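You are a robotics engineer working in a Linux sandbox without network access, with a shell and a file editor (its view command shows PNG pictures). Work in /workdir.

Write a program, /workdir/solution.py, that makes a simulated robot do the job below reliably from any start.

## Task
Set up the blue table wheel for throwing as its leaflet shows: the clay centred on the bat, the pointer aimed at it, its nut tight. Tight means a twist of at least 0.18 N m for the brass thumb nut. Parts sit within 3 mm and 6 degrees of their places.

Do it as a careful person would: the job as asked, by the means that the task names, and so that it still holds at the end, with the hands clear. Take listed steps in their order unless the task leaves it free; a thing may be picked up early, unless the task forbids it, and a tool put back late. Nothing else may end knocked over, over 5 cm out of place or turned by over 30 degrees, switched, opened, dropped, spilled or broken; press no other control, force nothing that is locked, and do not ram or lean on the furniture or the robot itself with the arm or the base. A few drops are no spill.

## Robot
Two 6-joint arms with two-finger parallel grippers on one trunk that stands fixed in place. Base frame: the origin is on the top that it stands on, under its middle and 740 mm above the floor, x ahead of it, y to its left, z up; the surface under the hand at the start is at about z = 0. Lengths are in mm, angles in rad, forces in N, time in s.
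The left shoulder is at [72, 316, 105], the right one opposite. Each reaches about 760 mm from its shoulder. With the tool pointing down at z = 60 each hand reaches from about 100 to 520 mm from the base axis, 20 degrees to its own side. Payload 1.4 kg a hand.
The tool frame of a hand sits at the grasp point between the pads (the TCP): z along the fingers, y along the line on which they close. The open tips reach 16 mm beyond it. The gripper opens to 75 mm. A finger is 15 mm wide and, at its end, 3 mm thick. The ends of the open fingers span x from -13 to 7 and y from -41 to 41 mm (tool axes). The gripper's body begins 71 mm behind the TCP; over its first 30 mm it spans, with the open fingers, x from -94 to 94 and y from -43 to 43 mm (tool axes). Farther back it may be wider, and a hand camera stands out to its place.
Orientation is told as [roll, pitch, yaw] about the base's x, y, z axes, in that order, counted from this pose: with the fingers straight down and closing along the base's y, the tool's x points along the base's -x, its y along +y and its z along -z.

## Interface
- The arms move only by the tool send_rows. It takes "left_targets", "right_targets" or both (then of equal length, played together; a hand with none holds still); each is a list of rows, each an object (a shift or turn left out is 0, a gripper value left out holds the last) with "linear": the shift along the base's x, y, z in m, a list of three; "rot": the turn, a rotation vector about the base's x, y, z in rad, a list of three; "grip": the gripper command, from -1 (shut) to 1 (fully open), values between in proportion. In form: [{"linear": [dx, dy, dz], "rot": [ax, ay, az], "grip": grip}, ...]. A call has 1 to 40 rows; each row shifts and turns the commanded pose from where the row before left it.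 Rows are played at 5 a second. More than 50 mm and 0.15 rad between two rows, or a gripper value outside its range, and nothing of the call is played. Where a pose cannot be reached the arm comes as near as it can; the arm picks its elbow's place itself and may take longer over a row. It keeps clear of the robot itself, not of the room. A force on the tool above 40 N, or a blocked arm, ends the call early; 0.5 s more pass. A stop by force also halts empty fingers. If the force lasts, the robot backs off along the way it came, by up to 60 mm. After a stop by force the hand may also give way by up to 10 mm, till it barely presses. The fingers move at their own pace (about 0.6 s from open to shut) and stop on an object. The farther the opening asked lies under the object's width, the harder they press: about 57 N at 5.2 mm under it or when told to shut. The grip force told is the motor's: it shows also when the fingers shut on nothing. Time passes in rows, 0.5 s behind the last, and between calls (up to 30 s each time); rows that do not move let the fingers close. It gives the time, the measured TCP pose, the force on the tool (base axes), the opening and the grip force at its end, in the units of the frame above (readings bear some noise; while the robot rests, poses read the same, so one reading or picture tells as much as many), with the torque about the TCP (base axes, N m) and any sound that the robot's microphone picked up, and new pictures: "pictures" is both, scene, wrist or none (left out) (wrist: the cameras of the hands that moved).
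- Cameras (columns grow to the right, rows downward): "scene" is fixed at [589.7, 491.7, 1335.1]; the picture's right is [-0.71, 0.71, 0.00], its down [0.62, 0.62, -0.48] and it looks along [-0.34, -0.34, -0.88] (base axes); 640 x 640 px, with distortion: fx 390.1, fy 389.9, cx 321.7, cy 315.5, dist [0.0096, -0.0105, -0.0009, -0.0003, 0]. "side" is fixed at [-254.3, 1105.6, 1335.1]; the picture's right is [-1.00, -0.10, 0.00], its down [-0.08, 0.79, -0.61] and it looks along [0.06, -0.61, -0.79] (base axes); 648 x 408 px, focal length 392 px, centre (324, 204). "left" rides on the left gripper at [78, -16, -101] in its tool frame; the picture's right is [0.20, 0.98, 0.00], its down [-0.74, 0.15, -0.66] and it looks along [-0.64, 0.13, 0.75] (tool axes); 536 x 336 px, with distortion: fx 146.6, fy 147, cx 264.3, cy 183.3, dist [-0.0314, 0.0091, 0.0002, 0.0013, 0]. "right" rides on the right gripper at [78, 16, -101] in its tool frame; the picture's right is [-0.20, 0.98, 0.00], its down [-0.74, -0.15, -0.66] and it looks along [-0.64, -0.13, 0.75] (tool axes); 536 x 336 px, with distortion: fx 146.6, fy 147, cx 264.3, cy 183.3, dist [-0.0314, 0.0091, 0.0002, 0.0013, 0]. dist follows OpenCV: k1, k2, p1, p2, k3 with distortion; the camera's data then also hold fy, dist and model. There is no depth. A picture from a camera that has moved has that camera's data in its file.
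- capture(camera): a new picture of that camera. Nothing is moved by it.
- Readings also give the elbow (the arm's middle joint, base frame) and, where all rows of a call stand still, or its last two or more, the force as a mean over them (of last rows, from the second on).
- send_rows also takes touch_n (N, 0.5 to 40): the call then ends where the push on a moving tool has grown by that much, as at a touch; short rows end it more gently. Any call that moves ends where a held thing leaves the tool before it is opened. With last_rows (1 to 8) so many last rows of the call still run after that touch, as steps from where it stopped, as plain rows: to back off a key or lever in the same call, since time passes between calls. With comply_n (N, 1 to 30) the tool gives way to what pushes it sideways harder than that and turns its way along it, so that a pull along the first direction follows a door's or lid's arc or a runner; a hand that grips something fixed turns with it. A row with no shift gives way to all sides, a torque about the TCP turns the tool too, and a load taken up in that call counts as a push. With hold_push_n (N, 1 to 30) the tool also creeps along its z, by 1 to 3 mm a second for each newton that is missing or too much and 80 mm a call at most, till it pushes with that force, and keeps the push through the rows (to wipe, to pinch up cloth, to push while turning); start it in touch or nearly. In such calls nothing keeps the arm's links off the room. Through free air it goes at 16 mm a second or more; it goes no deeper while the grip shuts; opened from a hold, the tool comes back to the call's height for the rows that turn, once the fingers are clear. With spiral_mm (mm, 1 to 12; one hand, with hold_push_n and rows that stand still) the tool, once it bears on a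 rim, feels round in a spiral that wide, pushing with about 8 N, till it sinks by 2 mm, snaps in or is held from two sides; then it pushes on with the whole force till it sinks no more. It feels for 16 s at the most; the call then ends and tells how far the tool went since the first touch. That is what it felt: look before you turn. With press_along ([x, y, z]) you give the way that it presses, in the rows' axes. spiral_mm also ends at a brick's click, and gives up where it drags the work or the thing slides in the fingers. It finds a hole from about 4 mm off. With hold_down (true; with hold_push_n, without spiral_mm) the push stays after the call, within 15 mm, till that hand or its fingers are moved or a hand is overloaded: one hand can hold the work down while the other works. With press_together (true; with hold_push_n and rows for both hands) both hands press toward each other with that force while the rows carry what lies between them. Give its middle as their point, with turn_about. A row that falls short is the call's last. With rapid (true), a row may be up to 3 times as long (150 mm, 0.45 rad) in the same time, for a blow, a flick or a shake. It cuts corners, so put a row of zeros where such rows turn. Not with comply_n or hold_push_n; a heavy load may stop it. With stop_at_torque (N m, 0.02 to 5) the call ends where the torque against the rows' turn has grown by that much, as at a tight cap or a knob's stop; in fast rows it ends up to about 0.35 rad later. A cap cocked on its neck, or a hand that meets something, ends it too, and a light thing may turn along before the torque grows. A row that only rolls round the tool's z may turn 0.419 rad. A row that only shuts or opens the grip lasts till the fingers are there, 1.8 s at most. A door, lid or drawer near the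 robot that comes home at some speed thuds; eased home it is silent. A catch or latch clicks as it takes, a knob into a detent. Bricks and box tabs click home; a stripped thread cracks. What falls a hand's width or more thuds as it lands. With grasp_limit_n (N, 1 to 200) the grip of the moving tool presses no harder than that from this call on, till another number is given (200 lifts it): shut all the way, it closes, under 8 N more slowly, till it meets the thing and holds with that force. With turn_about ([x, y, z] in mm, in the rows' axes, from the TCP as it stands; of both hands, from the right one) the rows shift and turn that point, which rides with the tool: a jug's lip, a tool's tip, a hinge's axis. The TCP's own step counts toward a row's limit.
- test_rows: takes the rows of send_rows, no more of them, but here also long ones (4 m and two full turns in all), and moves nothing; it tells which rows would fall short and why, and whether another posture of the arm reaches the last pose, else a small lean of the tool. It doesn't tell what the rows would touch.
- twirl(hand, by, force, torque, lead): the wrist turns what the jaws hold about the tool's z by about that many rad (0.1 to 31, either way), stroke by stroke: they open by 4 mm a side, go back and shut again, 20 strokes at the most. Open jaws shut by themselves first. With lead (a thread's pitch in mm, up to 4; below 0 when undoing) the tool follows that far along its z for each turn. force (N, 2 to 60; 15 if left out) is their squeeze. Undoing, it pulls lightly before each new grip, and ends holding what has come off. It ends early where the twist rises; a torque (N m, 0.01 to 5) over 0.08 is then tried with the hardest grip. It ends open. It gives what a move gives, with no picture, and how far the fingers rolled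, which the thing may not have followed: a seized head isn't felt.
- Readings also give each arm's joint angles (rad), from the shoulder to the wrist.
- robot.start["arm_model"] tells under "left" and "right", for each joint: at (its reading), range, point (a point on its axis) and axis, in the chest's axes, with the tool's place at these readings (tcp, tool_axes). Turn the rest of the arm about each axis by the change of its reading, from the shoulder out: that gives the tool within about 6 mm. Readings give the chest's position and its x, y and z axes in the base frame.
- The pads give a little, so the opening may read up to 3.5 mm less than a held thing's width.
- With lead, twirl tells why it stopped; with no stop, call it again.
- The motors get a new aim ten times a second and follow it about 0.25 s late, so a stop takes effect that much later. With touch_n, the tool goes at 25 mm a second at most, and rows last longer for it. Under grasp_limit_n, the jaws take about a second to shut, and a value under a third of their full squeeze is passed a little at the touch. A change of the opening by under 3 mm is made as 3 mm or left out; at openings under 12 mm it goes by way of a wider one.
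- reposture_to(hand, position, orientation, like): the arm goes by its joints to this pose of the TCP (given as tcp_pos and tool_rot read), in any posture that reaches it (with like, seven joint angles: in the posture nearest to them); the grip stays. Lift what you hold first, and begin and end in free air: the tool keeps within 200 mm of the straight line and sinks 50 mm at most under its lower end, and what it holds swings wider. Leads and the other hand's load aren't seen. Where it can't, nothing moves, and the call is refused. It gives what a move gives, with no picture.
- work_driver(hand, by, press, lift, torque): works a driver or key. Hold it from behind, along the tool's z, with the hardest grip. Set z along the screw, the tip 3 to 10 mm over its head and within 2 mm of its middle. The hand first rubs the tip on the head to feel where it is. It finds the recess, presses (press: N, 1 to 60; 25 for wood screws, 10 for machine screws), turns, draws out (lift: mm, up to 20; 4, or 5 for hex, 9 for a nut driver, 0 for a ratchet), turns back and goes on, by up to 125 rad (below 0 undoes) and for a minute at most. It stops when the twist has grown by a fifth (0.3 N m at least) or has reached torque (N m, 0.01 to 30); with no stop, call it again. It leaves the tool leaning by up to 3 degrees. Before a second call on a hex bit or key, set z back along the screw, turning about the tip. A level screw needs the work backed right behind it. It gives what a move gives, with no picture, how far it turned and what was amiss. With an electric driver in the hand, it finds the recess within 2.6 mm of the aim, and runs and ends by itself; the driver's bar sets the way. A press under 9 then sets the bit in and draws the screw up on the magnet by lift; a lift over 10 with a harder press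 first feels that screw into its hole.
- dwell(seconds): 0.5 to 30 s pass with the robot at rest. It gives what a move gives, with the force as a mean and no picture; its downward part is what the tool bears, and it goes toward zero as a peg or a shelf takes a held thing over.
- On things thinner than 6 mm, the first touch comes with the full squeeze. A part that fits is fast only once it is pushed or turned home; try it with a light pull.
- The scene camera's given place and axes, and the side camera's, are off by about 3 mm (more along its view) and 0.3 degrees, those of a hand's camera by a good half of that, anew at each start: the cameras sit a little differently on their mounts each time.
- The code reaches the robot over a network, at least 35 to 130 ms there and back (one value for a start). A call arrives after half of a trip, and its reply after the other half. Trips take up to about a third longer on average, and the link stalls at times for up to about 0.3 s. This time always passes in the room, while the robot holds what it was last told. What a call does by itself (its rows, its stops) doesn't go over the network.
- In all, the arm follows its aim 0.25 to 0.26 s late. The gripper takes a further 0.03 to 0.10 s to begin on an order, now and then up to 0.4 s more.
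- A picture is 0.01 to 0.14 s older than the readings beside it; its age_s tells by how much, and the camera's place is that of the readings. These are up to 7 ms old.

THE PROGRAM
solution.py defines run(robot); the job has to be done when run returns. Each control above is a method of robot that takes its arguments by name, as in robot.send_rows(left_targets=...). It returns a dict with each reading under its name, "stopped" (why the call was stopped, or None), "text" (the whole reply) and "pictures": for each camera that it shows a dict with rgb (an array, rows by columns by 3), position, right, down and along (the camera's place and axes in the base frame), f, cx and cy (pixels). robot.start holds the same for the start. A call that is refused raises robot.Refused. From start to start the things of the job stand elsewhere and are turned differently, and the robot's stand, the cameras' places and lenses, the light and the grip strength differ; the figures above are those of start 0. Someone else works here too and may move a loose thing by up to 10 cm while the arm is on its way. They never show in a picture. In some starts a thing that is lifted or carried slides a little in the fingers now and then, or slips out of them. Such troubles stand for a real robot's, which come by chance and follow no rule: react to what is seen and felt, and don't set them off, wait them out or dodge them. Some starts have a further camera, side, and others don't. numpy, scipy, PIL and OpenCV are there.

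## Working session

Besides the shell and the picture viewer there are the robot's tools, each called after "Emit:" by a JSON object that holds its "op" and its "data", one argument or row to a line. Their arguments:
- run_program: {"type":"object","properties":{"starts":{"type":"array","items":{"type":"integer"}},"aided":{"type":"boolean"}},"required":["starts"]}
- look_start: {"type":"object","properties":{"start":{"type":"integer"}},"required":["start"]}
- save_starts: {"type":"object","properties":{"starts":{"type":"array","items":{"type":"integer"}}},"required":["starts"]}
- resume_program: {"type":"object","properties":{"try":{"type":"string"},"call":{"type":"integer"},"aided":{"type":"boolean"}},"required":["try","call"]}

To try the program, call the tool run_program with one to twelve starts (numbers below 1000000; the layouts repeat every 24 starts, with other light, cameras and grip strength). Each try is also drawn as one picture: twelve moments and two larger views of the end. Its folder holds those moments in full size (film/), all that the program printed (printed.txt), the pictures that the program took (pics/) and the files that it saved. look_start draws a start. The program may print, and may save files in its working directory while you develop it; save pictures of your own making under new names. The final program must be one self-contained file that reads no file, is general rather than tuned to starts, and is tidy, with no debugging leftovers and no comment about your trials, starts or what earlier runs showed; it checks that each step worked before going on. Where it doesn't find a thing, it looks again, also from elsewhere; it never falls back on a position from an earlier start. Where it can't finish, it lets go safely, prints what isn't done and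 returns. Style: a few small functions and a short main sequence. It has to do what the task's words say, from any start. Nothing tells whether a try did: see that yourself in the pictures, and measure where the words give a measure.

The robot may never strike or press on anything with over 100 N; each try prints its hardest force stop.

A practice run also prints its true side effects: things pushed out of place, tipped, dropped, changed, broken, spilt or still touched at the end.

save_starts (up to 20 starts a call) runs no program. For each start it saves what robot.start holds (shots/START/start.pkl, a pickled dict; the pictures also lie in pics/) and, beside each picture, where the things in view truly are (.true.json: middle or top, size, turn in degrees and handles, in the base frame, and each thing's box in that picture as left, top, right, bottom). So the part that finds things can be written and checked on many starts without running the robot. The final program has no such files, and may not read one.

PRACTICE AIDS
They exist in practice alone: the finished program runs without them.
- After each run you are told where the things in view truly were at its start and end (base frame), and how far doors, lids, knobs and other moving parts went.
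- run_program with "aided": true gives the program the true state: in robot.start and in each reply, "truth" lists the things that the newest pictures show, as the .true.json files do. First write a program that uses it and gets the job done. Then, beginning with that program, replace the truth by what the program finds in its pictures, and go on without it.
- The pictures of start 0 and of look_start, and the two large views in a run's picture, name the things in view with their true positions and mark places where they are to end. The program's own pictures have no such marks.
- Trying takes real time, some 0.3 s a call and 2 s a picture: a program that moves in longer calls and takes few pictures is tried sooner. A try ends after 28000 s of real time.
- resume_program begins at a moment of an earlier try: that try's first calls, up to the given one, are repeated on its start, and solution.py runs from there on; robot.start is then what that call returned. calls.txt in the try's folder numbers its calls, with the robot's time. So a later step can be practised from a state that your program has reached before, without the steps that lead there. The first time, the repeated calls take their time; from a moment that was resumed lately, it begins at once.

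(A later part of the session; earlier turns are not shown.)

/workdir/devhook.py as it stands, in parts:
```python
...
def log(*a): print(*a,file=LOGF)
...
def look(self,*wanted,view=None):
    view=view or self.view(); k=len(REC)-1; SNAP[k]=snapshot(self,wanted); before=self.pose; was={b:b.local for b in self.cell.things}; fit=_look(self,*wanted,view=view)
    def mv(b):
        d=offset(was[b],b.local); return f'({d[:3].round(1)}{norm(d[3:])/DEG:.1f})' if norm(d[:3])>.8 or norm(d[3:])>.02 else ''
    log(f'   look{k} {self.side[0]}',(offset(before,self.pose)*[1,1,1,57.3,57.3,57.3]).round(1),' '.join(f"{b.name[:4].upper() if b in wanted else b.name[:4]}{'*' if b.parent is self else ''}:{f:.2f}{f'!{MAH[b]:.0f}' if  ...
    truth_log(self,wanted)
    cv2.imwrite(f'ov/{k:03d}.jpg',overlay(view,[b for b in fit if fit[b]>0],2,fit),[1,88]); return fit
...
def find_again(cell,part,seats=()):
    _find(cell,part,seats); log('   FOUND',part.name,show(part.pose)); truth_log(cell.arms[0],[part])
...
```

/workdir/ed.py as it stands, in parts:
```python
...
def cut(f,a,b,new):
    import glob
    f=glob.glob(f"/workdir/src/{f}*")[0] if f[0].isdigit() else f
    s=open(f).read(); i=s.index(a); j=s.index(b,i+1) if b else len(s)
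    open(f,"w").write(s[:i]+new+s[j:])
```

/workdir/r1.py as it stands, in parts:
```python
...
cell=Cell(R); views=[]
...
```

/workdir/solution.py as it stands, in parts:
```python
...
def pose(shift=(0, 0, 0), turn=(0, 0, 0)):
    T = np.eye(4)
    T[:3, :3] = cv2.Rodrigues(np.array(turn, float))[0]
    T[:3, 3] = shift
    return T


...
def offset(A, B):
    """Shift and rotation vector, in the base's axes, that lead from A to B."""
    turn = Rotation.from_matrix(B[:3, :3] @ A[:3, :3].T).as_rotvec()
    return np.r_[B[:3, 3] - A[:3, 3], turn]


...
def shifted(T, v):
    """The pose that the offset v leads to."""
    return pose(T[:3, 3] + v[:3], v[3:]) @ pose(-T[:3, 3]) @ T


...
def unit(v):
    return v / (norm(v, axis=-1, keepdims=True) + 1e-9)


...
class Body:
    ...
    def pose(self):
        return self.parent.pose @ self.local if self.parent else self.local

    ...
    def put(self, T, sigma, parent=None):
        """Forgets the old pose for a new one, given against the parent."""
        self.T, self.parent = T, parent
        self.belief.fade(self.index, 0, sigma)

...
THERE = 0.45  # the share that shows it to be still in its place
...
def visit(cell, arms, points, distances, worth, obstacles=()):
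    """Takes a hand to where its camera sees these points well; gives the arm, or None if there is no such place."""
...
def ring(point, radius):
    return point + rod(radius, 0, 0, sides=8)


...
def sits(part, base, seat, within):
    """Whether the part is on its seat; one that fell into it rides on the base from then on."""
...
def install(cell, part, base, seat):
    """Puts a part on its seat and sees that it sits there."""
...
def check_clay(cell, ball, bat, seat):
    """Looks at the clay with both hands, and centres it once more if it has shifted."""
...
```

```bash
cd /workdir && cat src/90_main.py && cat build.py && ls runs | tail -5
```

```text
# --------------------------------------------------------------------- the job

def clay_seat(bat, wheel):
    """The bat has some play on its pins: halfway between its middle and the wheel's axis."""
    return pose(place(inv(bat.pose) @ wheel.pose, bat.pose[2, 3] * Z) * [0.5, 0.5, 0] + 9 * Z)


def check_clay(cell, ball, bat, seat):
    """Looks at the clay with both hands, and centres it once more if it has shifted."""
    ball.put(seat, [2, 2, 0.2, 0.005, 0.005, 0.01], bat)
    fits = [arm.look(bat, ball)[ball] for arm in cell.arms
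            if visit(cell, [arm], ring(ball.middle, 35), (70, 100), lambda eye: unit(eye - ball.middle)[2])]
    log('   CLAY', fits, offset(bat.pose @ seat, ball.pose)[:3], ball.middle - bat.parent.parent.pose[:3, 3])
    if fits and max(fits) < THERE:
        find_again(cell, ball, [(bat, seat)])
    if not sits(ball, bat, seat, 2.1):
        install(cell, ball, bat, seat)


def leaflet(cell):
    """The steps in their order, each with its name."""
    (wheel,), (head,), (bat,), (ball,), (post,), (pointer,), (nut,) = map(
        cell.named, ('wheel', 'head', 'bat', 'ball', 'post', 'pointer', 'nut'))
    pans, pins = sorted(cell.named('pan'), key=lambda pan: pan.pose[1, 3]), cell.named('pin')
    aimed = lifted(SOCKET, DECK + 110.3) @ spin(np.pi / 2)
    return {
        'first pan half': lambda: install(cell, pans[0], wheel, lifted(spin(np.pi / 2), DECK)),
        'second pan half': lambda: install(cell, pans[1], wheel, lifted(spin(-np.pi / 2), DECK)),
        'head': lambda: install(cell, head, wheel, pose(94.3 * Z)),
        'first pin': lambda: install(cell, pins[0], head, pose((0, 58.1, 20))),
        'second pin': lambda: install(cell, pins[1], head, pose((0, -58.1, 20))),
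        'bat': lambda: install(cell, bat, head, pose(20 * Z)),
        'clay': lambda: install(cell, ball, bat, clay_seat(bat, wheel)),
        'post': lambda: install(cell, post, wheel, lifted(SOCKET, DECK)),
        'pointer': lambda: install(cell, pointer, post, inv(post.T) @ aimed),
        'nut': lambda: install(cell, nut, post, NUT_START),
        'screwing the nut down': lambda: fasten(cell, nut, post),
        'setting the pointer straight': lambda: Gauge(cell, pointer, aimed).square(),
        'tightening the nut': lambda: fasten(cell, nut, post),
        'checking the clay': lambda: check_clay(cell, ball, bat, clay_seat(bat, wheel)),
        'aiming the pointer': lambda: Gauge(cell, pointer, aimed).aim(),
    }


def wake(cell):
    """Lifts the hands straight up from between the things that they start over."""
    for arm in cell.arms:
        out = unit((arm.pose[:3, 3] - arm.chain.links[0]) * [1, 1, 0])
        arm.move(shifted(arm.pose, np.r_[(230 - arm.pose[2, 3]) * Z + 10 * out, 0.45 * np.cross(out, Z)]), pace=12)


def stand_back(cell):
    """Puts down what is still held and takes both hands clear."""
    for arm in sorted(cell.arms, key=lambda arm: (bool(arm.held), -arm.pose[2, 3])):
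        with contextlib.suppress(Failed, cell.robot.Refused):
            put_away(arm)
            arm.grip(arm.opening + 6)
            park(arm)


def run(robot):
    cell, steps = Cell(robot), {'all of it': None}
    try:
        wake(cell)
        survey(cell)
        steps = leaflet(cell)
        for name in list(steps):
            log('STEP', name)
            steps[name]()
            del steps[name]
    except (Failed, robot.Refused) as trouble:
        log('FAILED', trouble)
        print(f'Stopped: {trouble}. Not done: {", ".join(steps)}.')
    stand_back(cell)
import glob,sys,re
def source(upto='99'): return ''.join(open(f).read() for f in sorted(glob.glob('/workdir/src/[0-9]*.py')) if f.split('/')[-1][:2]<=upto)
if __name__=='__main__':
    s=source().rstrip()+'\n'
    if not sys.argv[1:]:
        s=s.replace("except Failed as trouble:\n            log('NOTE', trouble)\n","except Failed:\n")
        s=re.sub(r'(?m)^ *log\(.*\n','',s)
    for f in sys.argv[1:]: s+='\n\n'+open(f).read()
    open('/workdir/solution.py','w').write(s); compile(s,'solution.py','exec'); print(len(s.splitlines()),'lines')
064_start285
064_start286
064_start287
064_start288
064_start289
```

```bash
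cd /workdir && cat src/80_handling.py
```

```text
# ------------------------------------------------------------------- handling

HOME = 2.3    # a part that is this near the bottom of its seat is in
RUN_OUT = 22  # room for the post to slide down in the fingers on its way
SEATED = np.array([0.7, 0.7, 0.3, 0.02, 0.02, 0.03])
# How far short of its seat and aside a part lands, try by try. As it presses, the soft wrist slides it ahead.
LANDINGS = [(0, 0), (0, 0), (2.7, 0), (2.7, -1), (0, 0), (3.5, 1.2), (3.5, -2), (0, 0), (2, 0), (2.7, 2.2)]
# Where the hands look from: the side, the arm's heading in degrees and how far it leans out.
OVERVIEWS = [[('left', 30, 0), ('left', 0, 0.5), ('left', -5, 0), ('left', -50, 0),
              ('right', 45, 0), ('right', 25, -0.55), ('right', 10, 0.1)],
             [('right', -10, -0.3), ('right', 25, 0.5), ('right', 70, 0.1),
              ('left', -70, 0.3), ('left', -28, 0), ('left', 0, -0.55), ('left', 30, 0.5), ('left', 50, 0)]]


def grasped(hold, part):
    """The pads have centred the part and lined it up with themselves."""
    arm = hold.arm
    part.attach(arm)
    part.T = part.T @ hold.grasp.askew @ inv(hold.grasp.tool)
    part.loosen([0.3, 2, 0.3, 0.1, 0.01, 0.05], arm.pose)
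    part.settle(arm.pose @ inv(hold.grasp.tool), [9, 0.3, 9, 0.015, 1, 0.015], arm.pose, arm)
    arm.hold, arm.payload = hold, (place(part.local, part.shape.middle), KINDS[part.name].mass)


def may_slide(hold, part, sink=1.5, turn=0.005):
    """A held part may sink in the fingers and droop round the line between them."""
    pads = place(part.pose, hold.grasp.point)
    lever = norm((part.middle - pads)[:2])
    part.loosen([0.1, 0.1, sink, 0.002, 0.002, 0.002], pose(pads))
    part.loosen([0, 0, 0, 0, turn + lever / 1500, 0], pose(pads - hold.arm.pose[:3, 3]) @ hold.arm.pose)


def park(arm):
    T = arm.lookout(-25 * arm.chain.sign)[6]
    if norm(offset(arm.pose, T)[:3]) > 30:
        arm.travel(T)


def overview(cell, places):
    """Pictures of the whole top from above."""
    views = []
    for side, azimuth, out in places:
        arm = cell.arms[side == 'right']
        if arm.other.q[0] > 0.3 or arm.other.q[1] > 0.3:
            park(arm.other)
        with contextlib.suppress(Failed):
            arm.travel(arm.lookout(azimuth, out)[6], 75)
        views.append(arm.snapshot())
    return views


def survey(cell):
    """Looks over the whole top, and once more from other places if a part is still missing."""
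    for places in OVERVIEWS:
        cell.seek(overview(cell, places))
        if not cell.missing:
            return
    raise Failed('not found: ' + ', '.join(part.name for part in cell.missing))


def visit(cell, arms, points, distances, worth, obstacles=()):
    """Takes a hand to where its camera sees these points well; gives the arm, or None if there is no such place."""
    solids, ways = cell.solids() + list(obstacles), []
    for arm, distance, heading, tilt in itertools.product(arms, distances, turns(24), (5, 25, 40, 55, 70, 85)):
        T = tool(points.mean(0), heading, tilt * DEG) @ pose((-40, 0, -distance))
        ease, eye = arm.ease(T, 75, solids), (T @ arm.camera.local)[:3, 3]
        if ease > 0.2:
            seen = unhidden(eye, points, [thing for thing in cell.things if not thing.held]).mean()
            ways.append((min(ease, 0.7) + 2 * seen - distance / 300 + worth(eye), arm, T))
    for _, arm, T in sorted(ways, key=lambda way: -way[0])[:12:3]:
        with contextlib.suppress(Failed):
            if not arm.other.held:
                park(arm.other)
            arm.travel(T, 75)
            log('   watch', arm.side, round(_, 2), show(T))
            return arm


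def ring(point, radius):
    return point + rod(radius, 0, 0, sides=8)


def second_eye(arm, point, tools):
    """One camera tells distance poorly, so the free hand comes to look from the side, clear of the arm at these poses."""
    taken = [arm.bulk(arm.chain.frames(arm.chain.joints(T)[0])) for T in tools]
    sight = unit((point - (tools[0] @ arm.camera.local)[:3, 3]) * [1, 1, 0])
    watcher = visit(arm.cell, [arm.other], ring(point, 8), (100, 140, 190),
                    lambda eye: -abs(unit((point - eye) * [1, 1, 0]) @ sight), taken)
    if watcher:
        watcher.look(*arm.cell.named('wheel'))
    return watcher


def loose_round(cell, point):
    return [thing for thing in cell.things if thing.name not in ('', 'wheel') and not thing.parent
            and norm(thing.middle - point) < 100 + thing.shape.radius]


def look_round(cell, part, point, radius, distance, views, count):
    """Adds pictures of a place where the part may be, each taken from another side."""
    points = ring(point, radius)
    points[:, 2] = cell.ground(points).clip(0, 130) + 8
    for _ in range(count):
        sights = [unit(view.camera.pose[:3, 3] - points.mean(0)) for view in views]
        arm = visit(cell, cell.arms, points, [distance], lambda eye: min(
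            [3 * norm(unit(eye - points.mean(0)) - sight) for sight in sights] + [2]) + unit(eye - points.mean(0))[2])
        if arm:
            views.append(arm.snapshot(*loose_round(cell, point)))
            focus(views[-1], part)


def weigh(part, views, T, sigma, parent):
    """Puts the part at T and corrects it by the pictures; gives how much of its edges is found, and how much is in sight."""
    part.put(T, 1e-3 * np.ones(6), parent)
    part.loosen(sigma, pose(part.middle))
    for view in views[::-1]:
        view.observe(part, not parent)
    matches = [view.match(part, False) for view in views]
    return sum(match.support for match in matches), sum(match.support / (match.fit + 0.01) + 1 for match in matches)


def suspects(cell, part, views, point, reach, seats):
    """Where the part may be: how much likelier that is than a leaning pose, then the pose, its sigma and its parent."""
    for base, seat in seats:
        if norm((place(base.pose @ seat, part.shape.middle) - point)[:2]) < 2.5 * reach:
            yield 0.15, (seat, SEATED, base)
    for T, lie in itertools.islice(cell.hunt(part, lies_of(part.name), views, point, reach), 6):
        yield 0.06 + 0.02 * (lie is UPRIGHT), (cell.levelled(part, T, lie), [3, 3, 0.4, 0.004, 0.004, 0.1], None)
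        yield 0.0, (T, [3, 3, 3, 0.06, 0.06, 0.1], None)


def best_pose(cell, part, views, point, reach, seats):
    """Puts the part at the pose about a point that the pictures bear out best; gives the share of its edges that fits."""
    belief, best = cell.belief, (0, 0, None)
    mean, cov = belief.mean, belief.cov
    for bonus, where in list(suspects(cell, part, views, point, reach, seats)):
        belief.mean, belief.cov = mean.copy(), cov.copy()
        found, shown = weigh(part, views, *where)
        log('      try', bonus, show(part.pose), round(found), round(found / shown, 2), cell.bears(part, part.pose, 5))
        twin = any(norm(other.middle - part.middle) < 9 for other in cell.named(part.name))
        unmistakable = part.shape.large and found > 0.72 * shown
        if not twin and (unmistakable or cell.bears(part, part.pose, 5)):
            best = max(best, (found + (bonus - SEEN) * shown, found / shown, where), key=lambda b: b[0])
    belief.mean, belief.cov = mean, cov
    if best[2]:
        weigh(part, views, *best[2])
    return best[1]


def likely_places(cell, part, last):
    """Where the thing was last, then where its colour shows, then farther off; each with how widely to search."""
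    yield from [(last, 50), (last, 110)]
    for places in OVERVIEWS * (part.name in LOOKS):
        yield from [(place(T, part.shape.middle) * [1, 1, 0], 25) for T, _ in guesses(overview(cell, places), part.name)]
    yield from [(last + 180 * way, 90) for way in (Y, -Y, -X, X)]


def find_again(cell, part, seats=()):
    """Looks for a thing that is not where it was, and makes sure of it from near."""
    away = [thing for thing in cell.things if part in (thing, thing.parent)]
    cell.things[:] = [thing for thing in cell.things if thing not in away]
    last = part.middle * [1, 1, 0]
    for thing in loose_round(cell, last):
        thing.loosen([3, 3, 0, 0, 0, 0.04], thing.pose)
    for point, reach in likely_places(cell, part, last):
        views, before = [], (cell.belief.mean.copy(), cell.belief.cov.copy())
        look_round(cell, part, point, reach, 100 + 1.5 * reach, views, 3)
        if views and best_pose(cell, part, views, point, reach, seats) > SEEN:
            point = part.middle * [1, 1, 0]
            look_round(cell, part, point, part.shape.radius / 2, 50 + part.shape.radius, views, 2)
            if best_pose(cell, part, views, point, round(6 + part.shape.radius / 7), seats) > FOUND + part.shape.radius / 1000:
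                cell.things += away
                part.faint = norm(point - last) < 8
                return
        cell.belief.mean, cell.belief.cov = before
    raise Failed(f'the {part.name} is lost')


def release(hold, part):
    hold.arm.payload = NO_LOAD
    hold.arm.grip(hold.opening)
    hold.arm.move(backed_off(hold.arm.pose, part.name), pace=10)


def close_in(hold, part, share):
    """Takes the open fingers down to the part, but for a share of the way."""
    arm = hold.arm
    for _ in range(2):
        T = part.pose @ hold.grasp.askew
        goal = between(T, approach(T, hold.grasp, part.name), share)
        arm.reach(goal, 1.5 if share else 0.7, pace=6, touch_n=10)
        if norm(offset(arm.pose, goal)[:3]) < 4:
            return
    arm.balked.append(T)
    release(hold, part)
    raise Lost(part, 'cannot be reached so')


def take(hold, part):
    """Picks the part up and draws it clear of where it lay."""
    arm, kind = hold.arm, KINDS[part.name]
    rack = [part.parent] if part.parent in arm.cell.named('rack') else []
    park(arm.other)
    arm.travel(approach(part.pose @ hold.grasp.askew, hold.grasp, part.name), hold.opening)
    part.loosen(TURNED * (3 if part.shape.large else not rack), pose(part.pose[:3, 3]))
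    for share in (1, 0.55, 0):
        fits = arm.look(*rack, part)
        if share and max(fits[body] + 0.2 * body.faint for body in (*rack, part)) < THERE:
            raise Lost((*rack, part)[0], 'is not where it was')
        close_in(hold, part, share)
    arm.look(part)
    arm.grip(0, grasp_limit_n=kind.force)
    if abs(arm.opening - hold.grasp.width) > 6 or arm.opening < 2:
        release(hold, part)
        raise Lost(part, 'was missed by the fingers')
    grasped(hold, part)
    clear = part.middle[2] + kind.sink + 8
    arm.move(lifted(arm.pose, kind.sink + 6), pace=6)
    for _ in range(4):
        arm.move(lifted(arm.pose, 15))
        may_slide(hold, part)
        arm.look(part)
        if part.middle[2] > clear:
            break


class Placing:
    """A held part on its way to a seat on a base or on the top, with one of the turns that look the same."""

    def __init__(self, hold, part, base, seat, turn):
        self.hold, self.arm, self.part, self.base = hold, hold.arm, part, base
        self.seat, self.turned = seat, seat @ spin(turn)
        self.rim, self.watcher, self.lead = KINDS[part.name].sink if base else 0, None, np.zeros(3)

    def over(self, height):
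        return lifted(self.base.pose @ self.turned if self.base else self.turned, height)

    @property
    def miss(self):
        return offset(self.over(0), self.part.pose)

    def tool(self, height):
        return pose(self.lead) @ self.over(height) @ inv(self.part.local)

    def look(self):
        both = self.part, *[self.base] * bool(self.base)
        fit = self.arm.look(*both)[self.part]
        return max(fit, self.watcher.look(*both[::-1])[self.part] - 0.1) if self.watcher else fit

    def bumped(self, turn):
        """Looks after a touch, which may rock a loose base and turn a round part in the fingers."""
        if self.base and self.base.parent:
            self.base.loosen([0.2, 0.2, 0, 0.02, 0.02, 0.01], self.base.pose)
        if self.part.held and KINDS[self.part.name].symmetry > 4:
            may_slide(self.hold, self.part, 0.2, turn)
        return self.look()

    def arrive(self):
        self.arm.travel(self.tool(self.rim + 16 + RUN_OUT * (self.part.name == 'post')))
        may_slide(self.hold, self.part)
        if self.base and self.part.name in ('ball', 'post', 'pointer', 'nut'):
            self.watch()

    def watch(self):
        self.watcher = second_eye(self.arm, self.over(self.rim + 3)[:3, 3], [self.tool(0), self.tool(self.rim + 16)])

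    def hover(self):
        for height in (10, 4):
            self.look()
            if self.arm.posture(self.tool(self.rim))[1] < -0.03:
                raise Failed(f'the {self.part.name} has turned too far in the fingers')
            self.arm.reach(self.tool(self.rim + height), 0.2 + height / 8, pace=5, touch_n=15)
        if self.bumped(0) < THERE and self.rim and self.part.shape.radius > 60:
            raise Failed(f'the {self.part.name} has shifted in the fingers')

    def touch_down(self, depth=4, force=5):
        self.arm.move(self.tool(-depth), pace=2, touch_n=force)
        self.bumped(0.02)
        log('   left', self.miss[:3])

    def feel(self):
        self.arm.send([self.arm.reading] * 3, hold_push_n=8, spiral_mm=3, press_along=[0, 0, -1])
        self.bumped(0.06)
        log('   left after spiral', self.miss[:3])

    def is_under(self, height, within=5):
        return self.miss[2] < height and norm(self.miss[:2]) < within

    def lower(self):
        """Goes down from touch to touch and feels round where the part bears on a ledge; tells whether it got in."""
        ledge, deep = self.rim, max(HOME, 0.4 * self.rim)
        for force in (5, 7, 9, 11):
            self.touch_down(force=force + 2 * self.lead.any())
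            if not self.is_under(max(ledge - 1.5, deep)) and self.is_under(np.inf, 2) and not self.lead.any():
                self.feel()
            self.lead = np.zeros(3)
            if self.is_under(HOME) or not self.is_under(ledge - 1.5):
                break
            ledge = self.miss[2]
            self.arm.move(self.tool(ledge + 1))
        return self.is_under(deep, max(5, deep))

    def insert(self):
        ahead = unit((self.arm.pose[:3, 3] - self.arm.frames[3][:3, 3]) * [1, 1, 0])
        for attempt, (short, aside) in enumerate(LANDINGS[2:] if self.part.name == 'post' else LANDINGS[:-2]):
            if attempt and not self.watcher:
                self.watch()
            self.lead = aside * np.cross(Z, ahead) - short * ahead
            self.hover()
            if self.lower():
                return
            self.arm.move(lifted(self.arm.pose, self.rim + 12 - self.miss[2]), pace=4)
            if attempt % 2:
                self.part.loosen(*self.part.slack)
                self.part.loosen(TURNED, self.part.pose)
            self.bumped(0.01)
        raise Failed(f'the {self.part.name} does not go into its place')

    def true_up(self):
        """Turns a base that was pushed round within its play back, by the part that sits on it."""
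        base = self.base
        turn = offset(base.parent.pose @ base.T @ self.turned, self.part.pose)[5]
        log('   TRUE', turn / DEG)
        if abs(turn) > 1.4 * DEG:
            self.arm.swing(base.pose[:3, 3], -1.2 * np.clip(turn, -0.05, 0.05), touch_n=10)
            base.put(base.T, SEATED / 2, base.parent)
            self.look()

    def stand(self):
        for _ in range(3):
            self.hover()
            self.touch_down(0.5, 3)
            if not self.base or norm(self.miss[:2]) < 0.9:
                break
            self.lead = self.lead - self.miss[:3] * [0.7, 0.7, 0]

    def let_go(self):
        part, fall = self.part, max(self.miss[2] - HOME, 0)
        log('   SEAT', self.miss * [1, 1, 1, 57, 57, 57])
        part.attach(self.base)
        release(self.hold, part)
        part.put(self.seat, SEATED + ([0, 0, fall / 2, 0, 0, 0] if self.rim else [0.8, 0.8, 0.2, 0, 0, 0]), self.base)
        fit = self.bumped(0)
        log('   FREE', offset(self.over(0) @ inv(self.turned) @ self.seat, part.pose) * [1, 1, 1, 57, 57, 57])
        if fit < (FOUND if self.base else SEEN):
            raise Lost(part, 'is not where it was put')


def carry(planner, hold, base, seats):
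    """Brings the held part to over the seat at which the arm is most at ease, as it holds the part or else as it meant to."""
    def ease(way):
        tools = [way.over(drop_at(way.seat)) @ T for T in (inv(way.part.local), hold.grasp.tool)]
        return max(planner.ease(hold, tools[0], way.rim), 0), planner.ease(hold, tools[1], way.rim)
    placing = max([Placing(hold, planner.part, base, seat, turn) for seat in seats for turn in turns(planner.kind.symmetry)], key=ease)
    placing.arrive()
    return placing


def set_down(planner, hold, spots):
    placing = carry(planner, hold, None, spots)
    placing.stand()
    hold.arm.move(lifted(hold.arm.pose, 1))
    placing.let_go()


def nudge(planner):
    """Pushes a part that no hand can take where it lies toward more room."""
    part, (merit, arm, tips, shift) = planner.part, max(planner.nudges(), key=lambda way: way[0], default=[0] * 4)
    if merit > 0:
        log('NOTE nudge', arm.side, round(merit, 2), shift)
        park(arm.other)
        arm.travel(lifted(part.pose @ tips, 35), 0)
        for height in (20, 0):
            arm.look(part)
            arm.reach(lifted(part.pose @ tips, height), 1.2, pace=4, touch_n=6)
        arm.move(pose(shift) @ arm.pose, pace=4, touch_n=8)
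        part.put(pose(0.7 * shift) @ part.pose, SURPRISE)
        arm.move(lifted(arm.pose, 35))


def fetch(cell, part, base, seat):
    """Brings a part to just over its seat, if need be by way of a free spot."""
    for _ in range(5):
        planner = Planner(cell, part)
        _, hold, spot = planner.plan(part.pose, like(base.pose @ seat, part.name))
        if hold is None:
            if not part.parent:
                nudge(planner)
            break
        log('PLAN', part.name, hold.arm.side, round(_, 2), spot is not None, show(hold.grasp.tool))
        take(hold, part)
        if spot is None:
            return carry(planner, hold, base, [seat])
        set_down(planner, hold, [spot])
        if part.name == 'ball' and hold.grasp.lie is not UPRIGHT:
            raise Lost(part, 'may have rolled')
    raise Failed(f'neither hand can take the {part.name} to its place')


def put_away(arm):
    """Puts down what the hand holds, at a free spot if it can."""
    for part in arm.held:
        planner, hold = Planner(arm.cell, part), arm.hold._replace(grasp=arm.hold.grasp._replace(tool=inv(part.local)))
        spots = [spot for spot in planner.spots(*planner.kind.waits) if planner.bring([hold], spot)]
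        with contextlib.suppress(Failed):
            set_down(planner, hold, spots or list(planner.spots(hold.grasp.lie)) or [part.pose])
    for part in arm.held:
        local = part.local
        part.attach(None)
        arm.move(lifted(arm.pose, -part.pose[2, 3]), pace=4, touch_n=5)
        part.put(arm.pose @ local, SURPRISE)
        release(arm.hold, part)


def sits(part, base, seat, within):
    """Whether the part is on its seat; one that fell into it rides on the base from then on."""
    seat = min(like(seat, part.name), key=lambda T: apart(base.pose @ T, part.pose))
    miss = offset(base.pose @ seat, part.pose)
    proud = place(part.pose, part.shape.points)[:, 2].max() - place(base.pose @ seat, part.shape.points)[:, 2].max()
    if norm(miss[:2]) > within or miss[2] > 3 or proud > 5 or norm(miss[3:]) > 0.2:
        log('NOTE off its seat' if norm(miss[:3]) < 30 else '   away', miss * [1, 1, 1, 57, 57, 57], round(proud, 1))
        return False
    if part.parent is not base:
        part.put(seat, SEATED, base)
    return True


def install(cell, part, base, seat):
    """Puts a part on its seat and sees that it sits there."""
    seats = [(base, seat)] + [(part.parent, part.T)] * bool(part.parent)
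    for attempt in range(12):
        try:
            placing = fetch(cell, part, base, seat)
            if placing.rim:
                placing.insert()
            else:
                placing.stand()
            if part.name == 'bat':
                placing.true_up()
            placing.let_go()
        except Lost as lost:
            log('NOTE', lost)
            if part.held:
                hold = part.parent.hold
                part.attach(None)
                release(hold, part)
            find_again(cell, lost.thing, seats * (lost.thing is part))
        except Failed as trouble:
            log('NOTE', trouble)
            for arm in cell.arms:
                put_away(arm)
            find_again(cell, *((part.parent,) if part.parent in cell.named('rack') else (part, seats)))
        if sits(part, base, seat, 5 if KINDS[part.name].sink else 1.3 + attempt / 10):
            return
    raise Failed(f'the {part.name} does not stay in its place')
```

```bash
cd /workdir && grep -h CLAY runs/06[0-4]_*/log.txt | head -70; cat notes.sh
```

```text
   CLAY [np.float64(0.8281664190035923), np.float64(0.6968817158644892)] [ 1.08 -0.98  0.05] [  0.93  -0.59 145.19]
   CLAY [np.float64(0.7938832802133963), np.float64(0.6952627314695817)] [-0.17 -0.13  0.11] [ -0.42  -0.18 145.52]
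   CLAY [np.float64(0.8467603286918913), np.float64(0.7617335017691221)] [ 0.22 -0.1  -0.04] [  0.54  -0.67 144.79]
   CLAY [np.float64(0.7939099520841827), np.float64(0.5370781151586197)] [-0.33  0.63 -0.2 ] [ -1.28   1.41 145.33]
   CLAY [np.float64(0.700153677959015), np.float64(0.7204693111617865)] [ 0.55 -0.15  0.02] [  0.29   0.7  145.4 ]
   CLAY [np.float64(0.63548212775887), np.float64(0.6735876613224798)] [ 0.68  0.53 -0.13] [  0.6    1.4  145.47]
   CLAY [np.float64(0.8103575475898294), np.float64(0.6337510355580938)] [ 0.52 -0.77 -0.07] [  0.47  -1.23 145.25]
   CLAY [np.float64(0.6601920352005356), np.float64(0.689509137727126)] [-0.07  0.07  0.04] [ -0.56  -0.39 145.55]
   CLAY [np.float64(0.7292933576124915), np.float64(0.5788595805327003)] [ 0.04  0.19 -0.03] [ -0.04   0.5  145.3 ]
   CLAY [np.float64(0.6982752235165607), np.float64(0.5250252782783562)] [0.02 0.27 0.01] [  0.21   0.11 145.32]
   CLAY [np.float64(0.6705682742280153), np.float64(0.6810468461573875)] [ 0.2   0.82 -0.09] [  0.04   0.92 145.25]
   CLAY [np.float64(0.6758957672450913), np.float64(0.7528980592233239)] [0.2  0.75 0.09] [ -0.56   1.3  145.46]
   CLAY [np.float64(0.5270315667605924), np.float64(0.9445110130115157)] [ 0.61 -1.24  0.01] [  0.82  -0.99 145.25]
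   CLAY [np.float64(0.8669749453771417), np.float64(0.7936774272483652)] [-0.74 -0.48 -0.43] [ -1.04  -0.64 145.14]
   CLAY [np.float64(0.7843513035180945), np.float64(0.6553956597071436)] [-1.34 -0.63 -0.12] [ -2.09  -1.04 145.63]
   CLAY [np.float64(0.6980356788783714), np.float64(0.7383610516294251)] [-1.12  0.35 -0.59] [ -2.39   0.62 144.8 ]
   CLAY [np.float64(0.7024502833533043), np.float64(0.7260195174185436)] [ 0.17  0.24 -0.02] [ -0.61   0.88 145.31]
   CLAY [np.float64(0.6799719448045171), np.float64(0.5177998827714877)] [-0.44 -0.08  0.03] [ -0.86   0.64 145.65]
   CLAY [np.float64(0.7765246921997626), np.float64(0.6928362027397047)] [ 0.08  0.18 -0.32] [ -0.26  -0.09 145.22]
   CLAY [np.float64(0.8340573578093416), np.float64(0.7280674395084038)] [-0.2   0.56 -0.02] [ -0.7    1.22 145.46]
   CLAY [np.float64(0.6256240981543608), np.float64(0.6821629537482155)] [-1.03 -0.1  -0.07] [ -1.29   0.45 145.39]
   CLAY [np.float64(0.7593302250955223), np.float64(0.7581037630984099)] [ 0.45 -0.89  0.11] [  1.12  -1.08 145.47]
   CLAY [np.float64(0.7161188435482656), np.float64(0.6112344503547105)] [ 0.02 -0.46  0.04] [  0.15   0.22 145.41]
   CLAY [np.float64(0.7882248444832268), np.float64(0.7523286210779839)] [-1.2   0.05 -0.2 ] [ -2.47   0.   145.53]
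   CLAY [np.float64(0.8056427980933427), np.float64(0.8036544248676456)] [-1.02 -0.14 -0.35] [ -1.45   0.37 144.89]
   CLAY [np.float64(0.8237916019722313)] [-0.53 -0.26 -0.  ] [ -0.02   0.16 145.25]
   CLAY [np.float64(0.5980992322719327), np.float64(0.6865596381723882)] [-0.17 -0.2   0.18] [ -1.15  -0.3  145.48]
   CLAY [np.float64(0.8241449765503572), np.float64(0.7797343393099296)] [-0.85  0.25 -0.23] [ -1.48   0.26 145.39]
   CLAY [np.float64(0.7027810747898346), np.float64(0.7052868143314985)] [-0.04 -0.31  0.03] [ -0.21   0.18 145.29]
   CLAY [np.float64(0.6499523627711848), np.float64(0.6397892946379952)] [ 0.93 -0.4   0.11] [  0.75  -0.57 145.5 ]
   CLAY [np.float64(0.7760163021818255), np.float64(0.6678458567430532)] [-0.63  0.62 -0.07] [ -0.94   1.48 145.38]
   CLAY [np.float64(0.7548968938590271), np.float64(0.8171589557226053)] [ 0.37  0.14 -0.03] [  0.48   0.82 145.67]
   CLAY [np.float64(0.728215006178141), np.float64(0.5329275895452025)] [ 0.72  1.6  -0.02] [  0.42   2.02 145.5 ]
   CLAY [np.float64(0.7998736505507806), np.float64(0.6906820665915168)] [-0.12 -0.65 -0.02] [ -0.92  -0.64 145.34]
   CLAY [np.float64(0.8488448791753473), np.float64(0.6791980630455482)] [-0.49 -0.13  0.21] [ -1.     0.39 145.49]
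   CLAY [np.float64(0.708339128083841), np.float64(0.6667928700780045)] [-0.33  0.39 -0.03] [ -0.86  -0.12 145.2 ]
#!/bin/bash
for d in runs/$1*; do echo "${d#runs/} $(grep -E '^(NOTE|FAILED)' $d/log.txt | sed -E 's/^NOTE (the )?//; s/ out of the fingers//; s/ +/ /g' | cut -c1-60 | tr '\n' ';')"; done; date
```

```bash
cd /workdir && cat devhook.py && cat ed.py && cat src/85_nut.py
```

```text
exec(open('/workdir/devlib.py').read())
LOGF=open('log.txt','w',buffering=1); REC=[]; os.makedirs('ov',exist_ok=True)
def log(*a): print(*a,file=LOGF)
START=int(os.getcwd().split('start')[-1].split('_')[0]) if 'start' in os.getcwd() else -1
_call=Arm.call
def call(self,control,**o):
    before=self.reading; r=_call(self,control,**o); k=len(REC)
    pics={s:{**p,'rgb':cv2.imencode('.png',p['rgb'])[1]} for s,p in (r.get('pictures') or {}).items() if s in('left','right')}
    REC.append((control,o,{**r,'pictures':pics})); h=self.side
    if 'pictures' not in o:
        rows=o.get(h+'_targets',[]); want=sum((np.array(x['linear'])*1000 for x in rows),np.zeros(3))
        extra=[x for x in r['text'].split('\n') if x and not x.startswith(('left_','right_','time:','chest','head pan','stops so far')) and 'allow a turn' not in x]
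        log(f"{k} t{r['time']} {h[0]} n{len(rows)}",{a:b for a,b in o.items() if 'targets' not in a} or '','at',self.pose[:3,3].round(1),'want',want.round(1),'lag',(self.reading[:3,3]-before[:3,3]-want).round(1),'F',self.force,'M',r[h+'_wrist_torque'],'w',self.opening,r[h+'_finger_force'],r['stopped'] or '',extra or '')
    return r
Arm.call=call
_look=Arm.look; _match=View.match; SNAP={}; MAH={}
def match(self,body,thorough):
    m=_match(self,body,thorough); A=body.motion_against(self.camera); C=A@body.belief.cov@A.T
    g=m.pull+m.information@m.move; MAH[body]=np.sqrt(max(0,g@np.linalg.pinv(m.information+m.information@C@m.information,1e-12)@g)); return m
View.match=match
def look(self,*wanted,view=None):
    view=view or self.view(); k=len(REC)-1; SNAP[k]=snapshot(self,wanted); before=self.pose; was={b:b.local for b in self.cell.things}; fit=_look(self,*wanted,view=view)
    def mv(b):
        d=offset(was[b],b.local); return f'({d[:3].round(1)}{norm(d[3:])/DEG:.1f})' if norm(d[:3])>.8 or norm(d[3:])>.02 else ''
    log(f'   look{k} {self.side[0]}',(offset(before,self.pose)*[1,1,1,57.3,57.3,57.3]).round(1),' '.join(f"{b.name[:4].upper() if b in wanted else b.name[:4]}{'*' if b.parent is self else ''}:{f:.2f}{f'!{MAH[b]:.0f}' if MAH[b]>4.5 and f>SEEN else ''}{mv(b)}" for b,f in fit.items() if f>0 or b in wanted))
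    truth_log(self,wanted)
    cv2.imwrite(f'ov/{k:03d}.jpg',overlay(view,[b for b in fit if fit[b]>0],2,fit),[1,88]); return fit
Arm.look=look
def truth_log(arm,wanted):
    tr=REC[-1][2].get('truth'); W=arm.cell.named('wheel')
    if not tr or not W or not wanted: return
    e=[f'{b.name} {truth_error(b,W[0],tr,START)}' for b in wanted if b.name in CENTRE]
    log('      ERR',*e)
def dump(): pickle.dump((REC,SNAP),open('rec.pkl','wb'))
_init=Cell.__init__
def init(self,robot):
    _init(self,robot); REC.append(('start',{},{**robot.start,'pictures':{s:{**p,'rgb':cv2.imencode('.png',p['rgb'])[1]} for s,p in robot.start['pictures'].items() if s in('left','right')}}))
Cell.__init__=init
go=run
def run(robot):
    try: go(robot)
    except Failed as e: log('FAILED',e); print('FAILED',e)
    finally: dump()
def resumed(robot,run,k):
    cell,arm,view,wanted=restore(run,k); cell.robot=robot; cell.missing=[]; del REC[1:]
    for a in cell.arms: a.read(robot.start)
    _look(arm,*wanted,view=view); return cell,arm
_find=find_again; _best=best_pose
def best_pose(cell,part,views,point,reach,seats):
    t=time.time(); f=_best(cell,part,views,point,reach,seats); log('   HUNT',part.name,len(views),point.round(),reach,'->',round(f,2),show(part.pose),f'{time.time()-t:.0f}s'); truth_log(cell.arms[0],[part])
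    for v in views[-3:]: cv2.imwrite(f'ov/h{len(REC):03d}_{views.index(v)}.jpg',overlay(v,[part],2),[1,88])
    return f
def find_again(cell,part,seats=()):
    _find(cell,part,seats); log('   FOUND',part.name,show(part.pose)); truth_log(cell.arms[0],[part])
def rehold(arm):
    part=arm.held[0]; g=min(KINDS[part.name].grasps,key=lambda g:apart(g.tool,inv(part.local)))
    arm.hold=Hold(1,arm,g,g.width+2*KINDS[part.name].gap); return arm.hold,part
def sub(f,*pairs):
    import glob
    f=glob.glob(f"/workdir/src/{f}*")[0] if f[0].isdigit() else f
    s=open(f).read()
    for a,b in pairs:
        assert s.count(a)==1,(f,a,s.count(a)); s=s.replace(a,b)
    open(f,"w").write(s)
def cut(f,a,b,new):
    import glob
    f=glob.glob(f"/workdir/src/{f}*")[0] if f[0].isdigit() else f
    s=open(f).read(); i=s.index(a); j=s.index(b,i+1) if b else len(s)
    open(f,"w").write(s[:i]+new+s[j:])
# -------------------------------------------------------------------- the nut

NUT_OPENING = 40
NUT_SEAT = 125.5  # over the post's foot
NUT_START = pose((NUT_SEAT + 6) * Z)  # where its thread takes
POST_PLAY = 4.7 * DEG
TIGHT = 0.33  # N m as read, which leaves 0.18 N m beyond the joints' friction


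def on_nut(nut, heading, tilt):
    return pinch(nut.pose[:3, 3] + 8.5 * Z, heading, tilt, 4.5)


def stroke_room(cell, nut):
    """The arm and tilt with which the nut can be turned farthest in one grip, and the headings to go through."""
    solids, runs = cell.solids([nut]), []
    for arm, tilt in itertools.product(cell.arms, np.arange(35, 56, 5) * DEG):
        def easy(heading):
            return min(arm.ease(lifted(on_nut(nut, heading, tilt), h), NUT_OPENING, solids) for h in (2, -6)) > 0.6
        runs += [(arm, tilt, list(run)[:21]) for good, run in itertools.groupby(np.arange(120, -121, -5) * DEG, easy) if good]
    return max(runs, key=lambda run: len(run[2]) - 12 * run[1])


def wring(arm, centre, angle):
    """Turns on in small steps; tells whether the twist came up to a tight one."""
    start = arm.pose
    while offset(start, arm.pose)[5] > angle + 4 * DEG:
        arm.swing(centre, -5 * DEG)
        arm.send([arm.reading] * 2)
        log('   twist', arm.twist)
        if arm.twist > TIGHT:
            return True
    return False


def tighten(cell, nut, post):
    """Screws the nut down stroke by stroke, then wrings it tight."""
    arm, tilt, headings = stroke_room(cell, nut)
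    angle, snug = headings[-1] - headings[0], False
    park(arm.other)
    arm.travel(lifted(on_nut(nut, headings[0], tilt), 25), NUT_OPENING)
    arm.look(nut, post)
    arm.reach(lifted(on_nut(nut, headings[0], tilt), 15))
    for _ in range(int(12 * 2 * np.pi / -angle)):
        nut.loosen([0.1, 0.1, 0.4, 0.003, 0.003, 0], nut.pose)
        post.loosen([0.1, 0.1, 0.1, 0.005, 0.005, 0.02], post.pose)
        arm.look(nut, post)
        log('   NUT', nut.local[2, 3].round(1), snug)
        arm.reach(on_nut(nut, headings[0], tilt), 1.0)
        arm.grip(0, grasp_limit_n=200)
        if arm.opening < 18:
            arm.grip(NUT_OPENING)
            arm.move(lifted(arm.pose, 25))
            raise Lost(nut, 'was missed by the fingers')
        start, centre = arm.pose, nut.pose[:3, 3]
        tight = snug and wring(arm, centre, angle)
        if not snug:
            snug = bool(arm.swing(centre, angle, 1.5, stop_at_torque=0.2)['stopped'])
        elif not tight:
            snug = False
        arm.grip(NUT_OPENING)
        if tight:
            arm.move(lifted(arm.pose, 25))
            if nut.local[2, 3] > NUT_SEAT + 2:
                raise Failed('the nut jams above the pointer')
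            return
        arm.swing(centre, -offset(start, arm.pose)[5])
    raise Failed('the nut does not come tight')


class Gauge:
    """A hand over the fastened pointer. Pointer and post each have play, and the nut drags both round."""

    def __init__(self, cell, pointer, seat):
        self.pointer, self.post, self.wheel, self.seat = pointer, pointer.parent, pointer.parent.parent, seat
        planner = Planner(cell, pointer)
        holds = [hold._replace(opening=42) for hold in planner.holds(UPRIGHT) if hold.grasp.point[0] > 50 and hold.merit > 0.2]
        holds = planner.sift(holds, [self.wheel.pose @ seat], 0)
        if not holds:
            raise Failed('neither hand can reach the pointer')
        self.hold, self.arm = holds[0], holds[0].arm
        self.watcher = second_eye(self.arm, self.post.middle + 12 * Z, [self.tool, lifted(self.tool, 25)])
        if not self.watcher:
            park(self.arm.other)
        self.arm.travel(lifted(self.tool, 25), self.hold.opening)

    @property
    def tool(self):
        return self.wheel.pose @ self.seat @ self.hold.grasp.tool

    def sight(self):
        """How far the post's top is seen to lean toward the clay, and by what angle the pointer misses it."""
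        self.post.put(self.post.T, [0.3, 0.3, 0.5, 0.02, 0.02, 0.06], self.wheel)
        self.pointer.put(self.pointer.T, [0.3, 0.3, 0.1, 0.003, 0.003, 0.06], self.post)
        fit = max(arm.look(self.wheel, self.pointer, self.post)[self.pointer] for arm in (self.watcher, self.arm) if arm)
        miss = offset(np.eye(4), inv(self.wheel.pose @ self.seat) @ self.pointer.pose)
        log('   AIM', round(fit, 2), miss * [1, 1, 1, 57, 57, 57])
        return (miss[0], miss[5]) if fit > THERE else (np.nan, np.nan)

    @contextlib.contextmanager
    def pinched(self, force):
        self.arm.reach(self.tool, pace=6, touch_n=10)
        self.arm.grip(0, grasp_limit_n=force)
        yield
        self.arm.grip(self.hold.opening)
        self.arm.move(lifted(self.arm.pose, 25))

    def square(self):
        """Swings the pointer through the post's play both ways, which sets it straight on the post."""
        self.sight()
        with self.pinched(200):
            for way in (1, -1):
                for _ in range(10):
                    if not self.sight()[1] * way < POST_PLAY - DEG:
                        break
                    self.arm.swing(self.post.pose[:3, 3], 2 * DEG * way)

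    def aim(self):
        """A pinch turns the pointer to the clay, and tilts a leaning post upright about its foot."""
        for attempt in range(7):
            lean, angle = self.sight()
            astray = lean < -2 or lean > 0.5 + attempt / 5
            if abs(angle) < (1.6 + attempt / 5) * DEG and not astray:
                return
            with self.pinched(15):
                if astray:
                    foot = self.pointer.pose @ pose(-120 * Z)
                    self.arm.move(foot @ spin(-(lean + 1.4 * (lean > 0)) / 120, Y) @ inv(foot) @ self.arm.pose, pace=2)
        raise Failed('the pointer does not stay aimed at the clay')


def fasten(cell, nut, post):
    try:
        tighten(cell, nut, post)
    except Lost:
        find_again(cell, nut, [(post, nut.local), (post, NUT_START)])
        if not sits(nut, post, NUT_START, 5):
            install(cell, nut, post, NUT_START)
        tighten(cell, nut, post)
```

```bash
cd /workdir && cp -r src src_v12 && python - <<'E'
from ed import *
cut('90','def check_clay','def leaflet','''def check_clay(cell, ball, bat, seat):
    """Looks at the clay with both hands, and centres it again if it has shifted."""
    for within in (1.4, 2.1):
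        ball.put(seat, [2, 2, 0.2, 0.005, 0.005, 0.01], bat)
        fits = [arm.look(bat, ball)[ball] for arm in cell.arms
                if visit(cell, [arm], ring(ball.middle, 35), (70, 100), lambda eye: unit(eye - ball.middle)[2])]
        log('   CLAY', fits, offset(bat.pose @ seat, ball.pose)[:3], ball.middle - bat.parent.parent.pose[:3, 3])
        if fits and max(fits) < THERE:
            find_again(cell, ball, [(bat, seat)])
        if sits(ball, bat, seat, within):
            return
        install(cell, ball, bat, seat)


''')
E
python build.py devhook.py && sed -i 's/for within in (1.4, 2.1):/for within in (0.0, 2.1):/' solution.py && grep -n "for within" solution.py
```

```text
2133 lines
2008:    for within in (0.0, 2.1):
```

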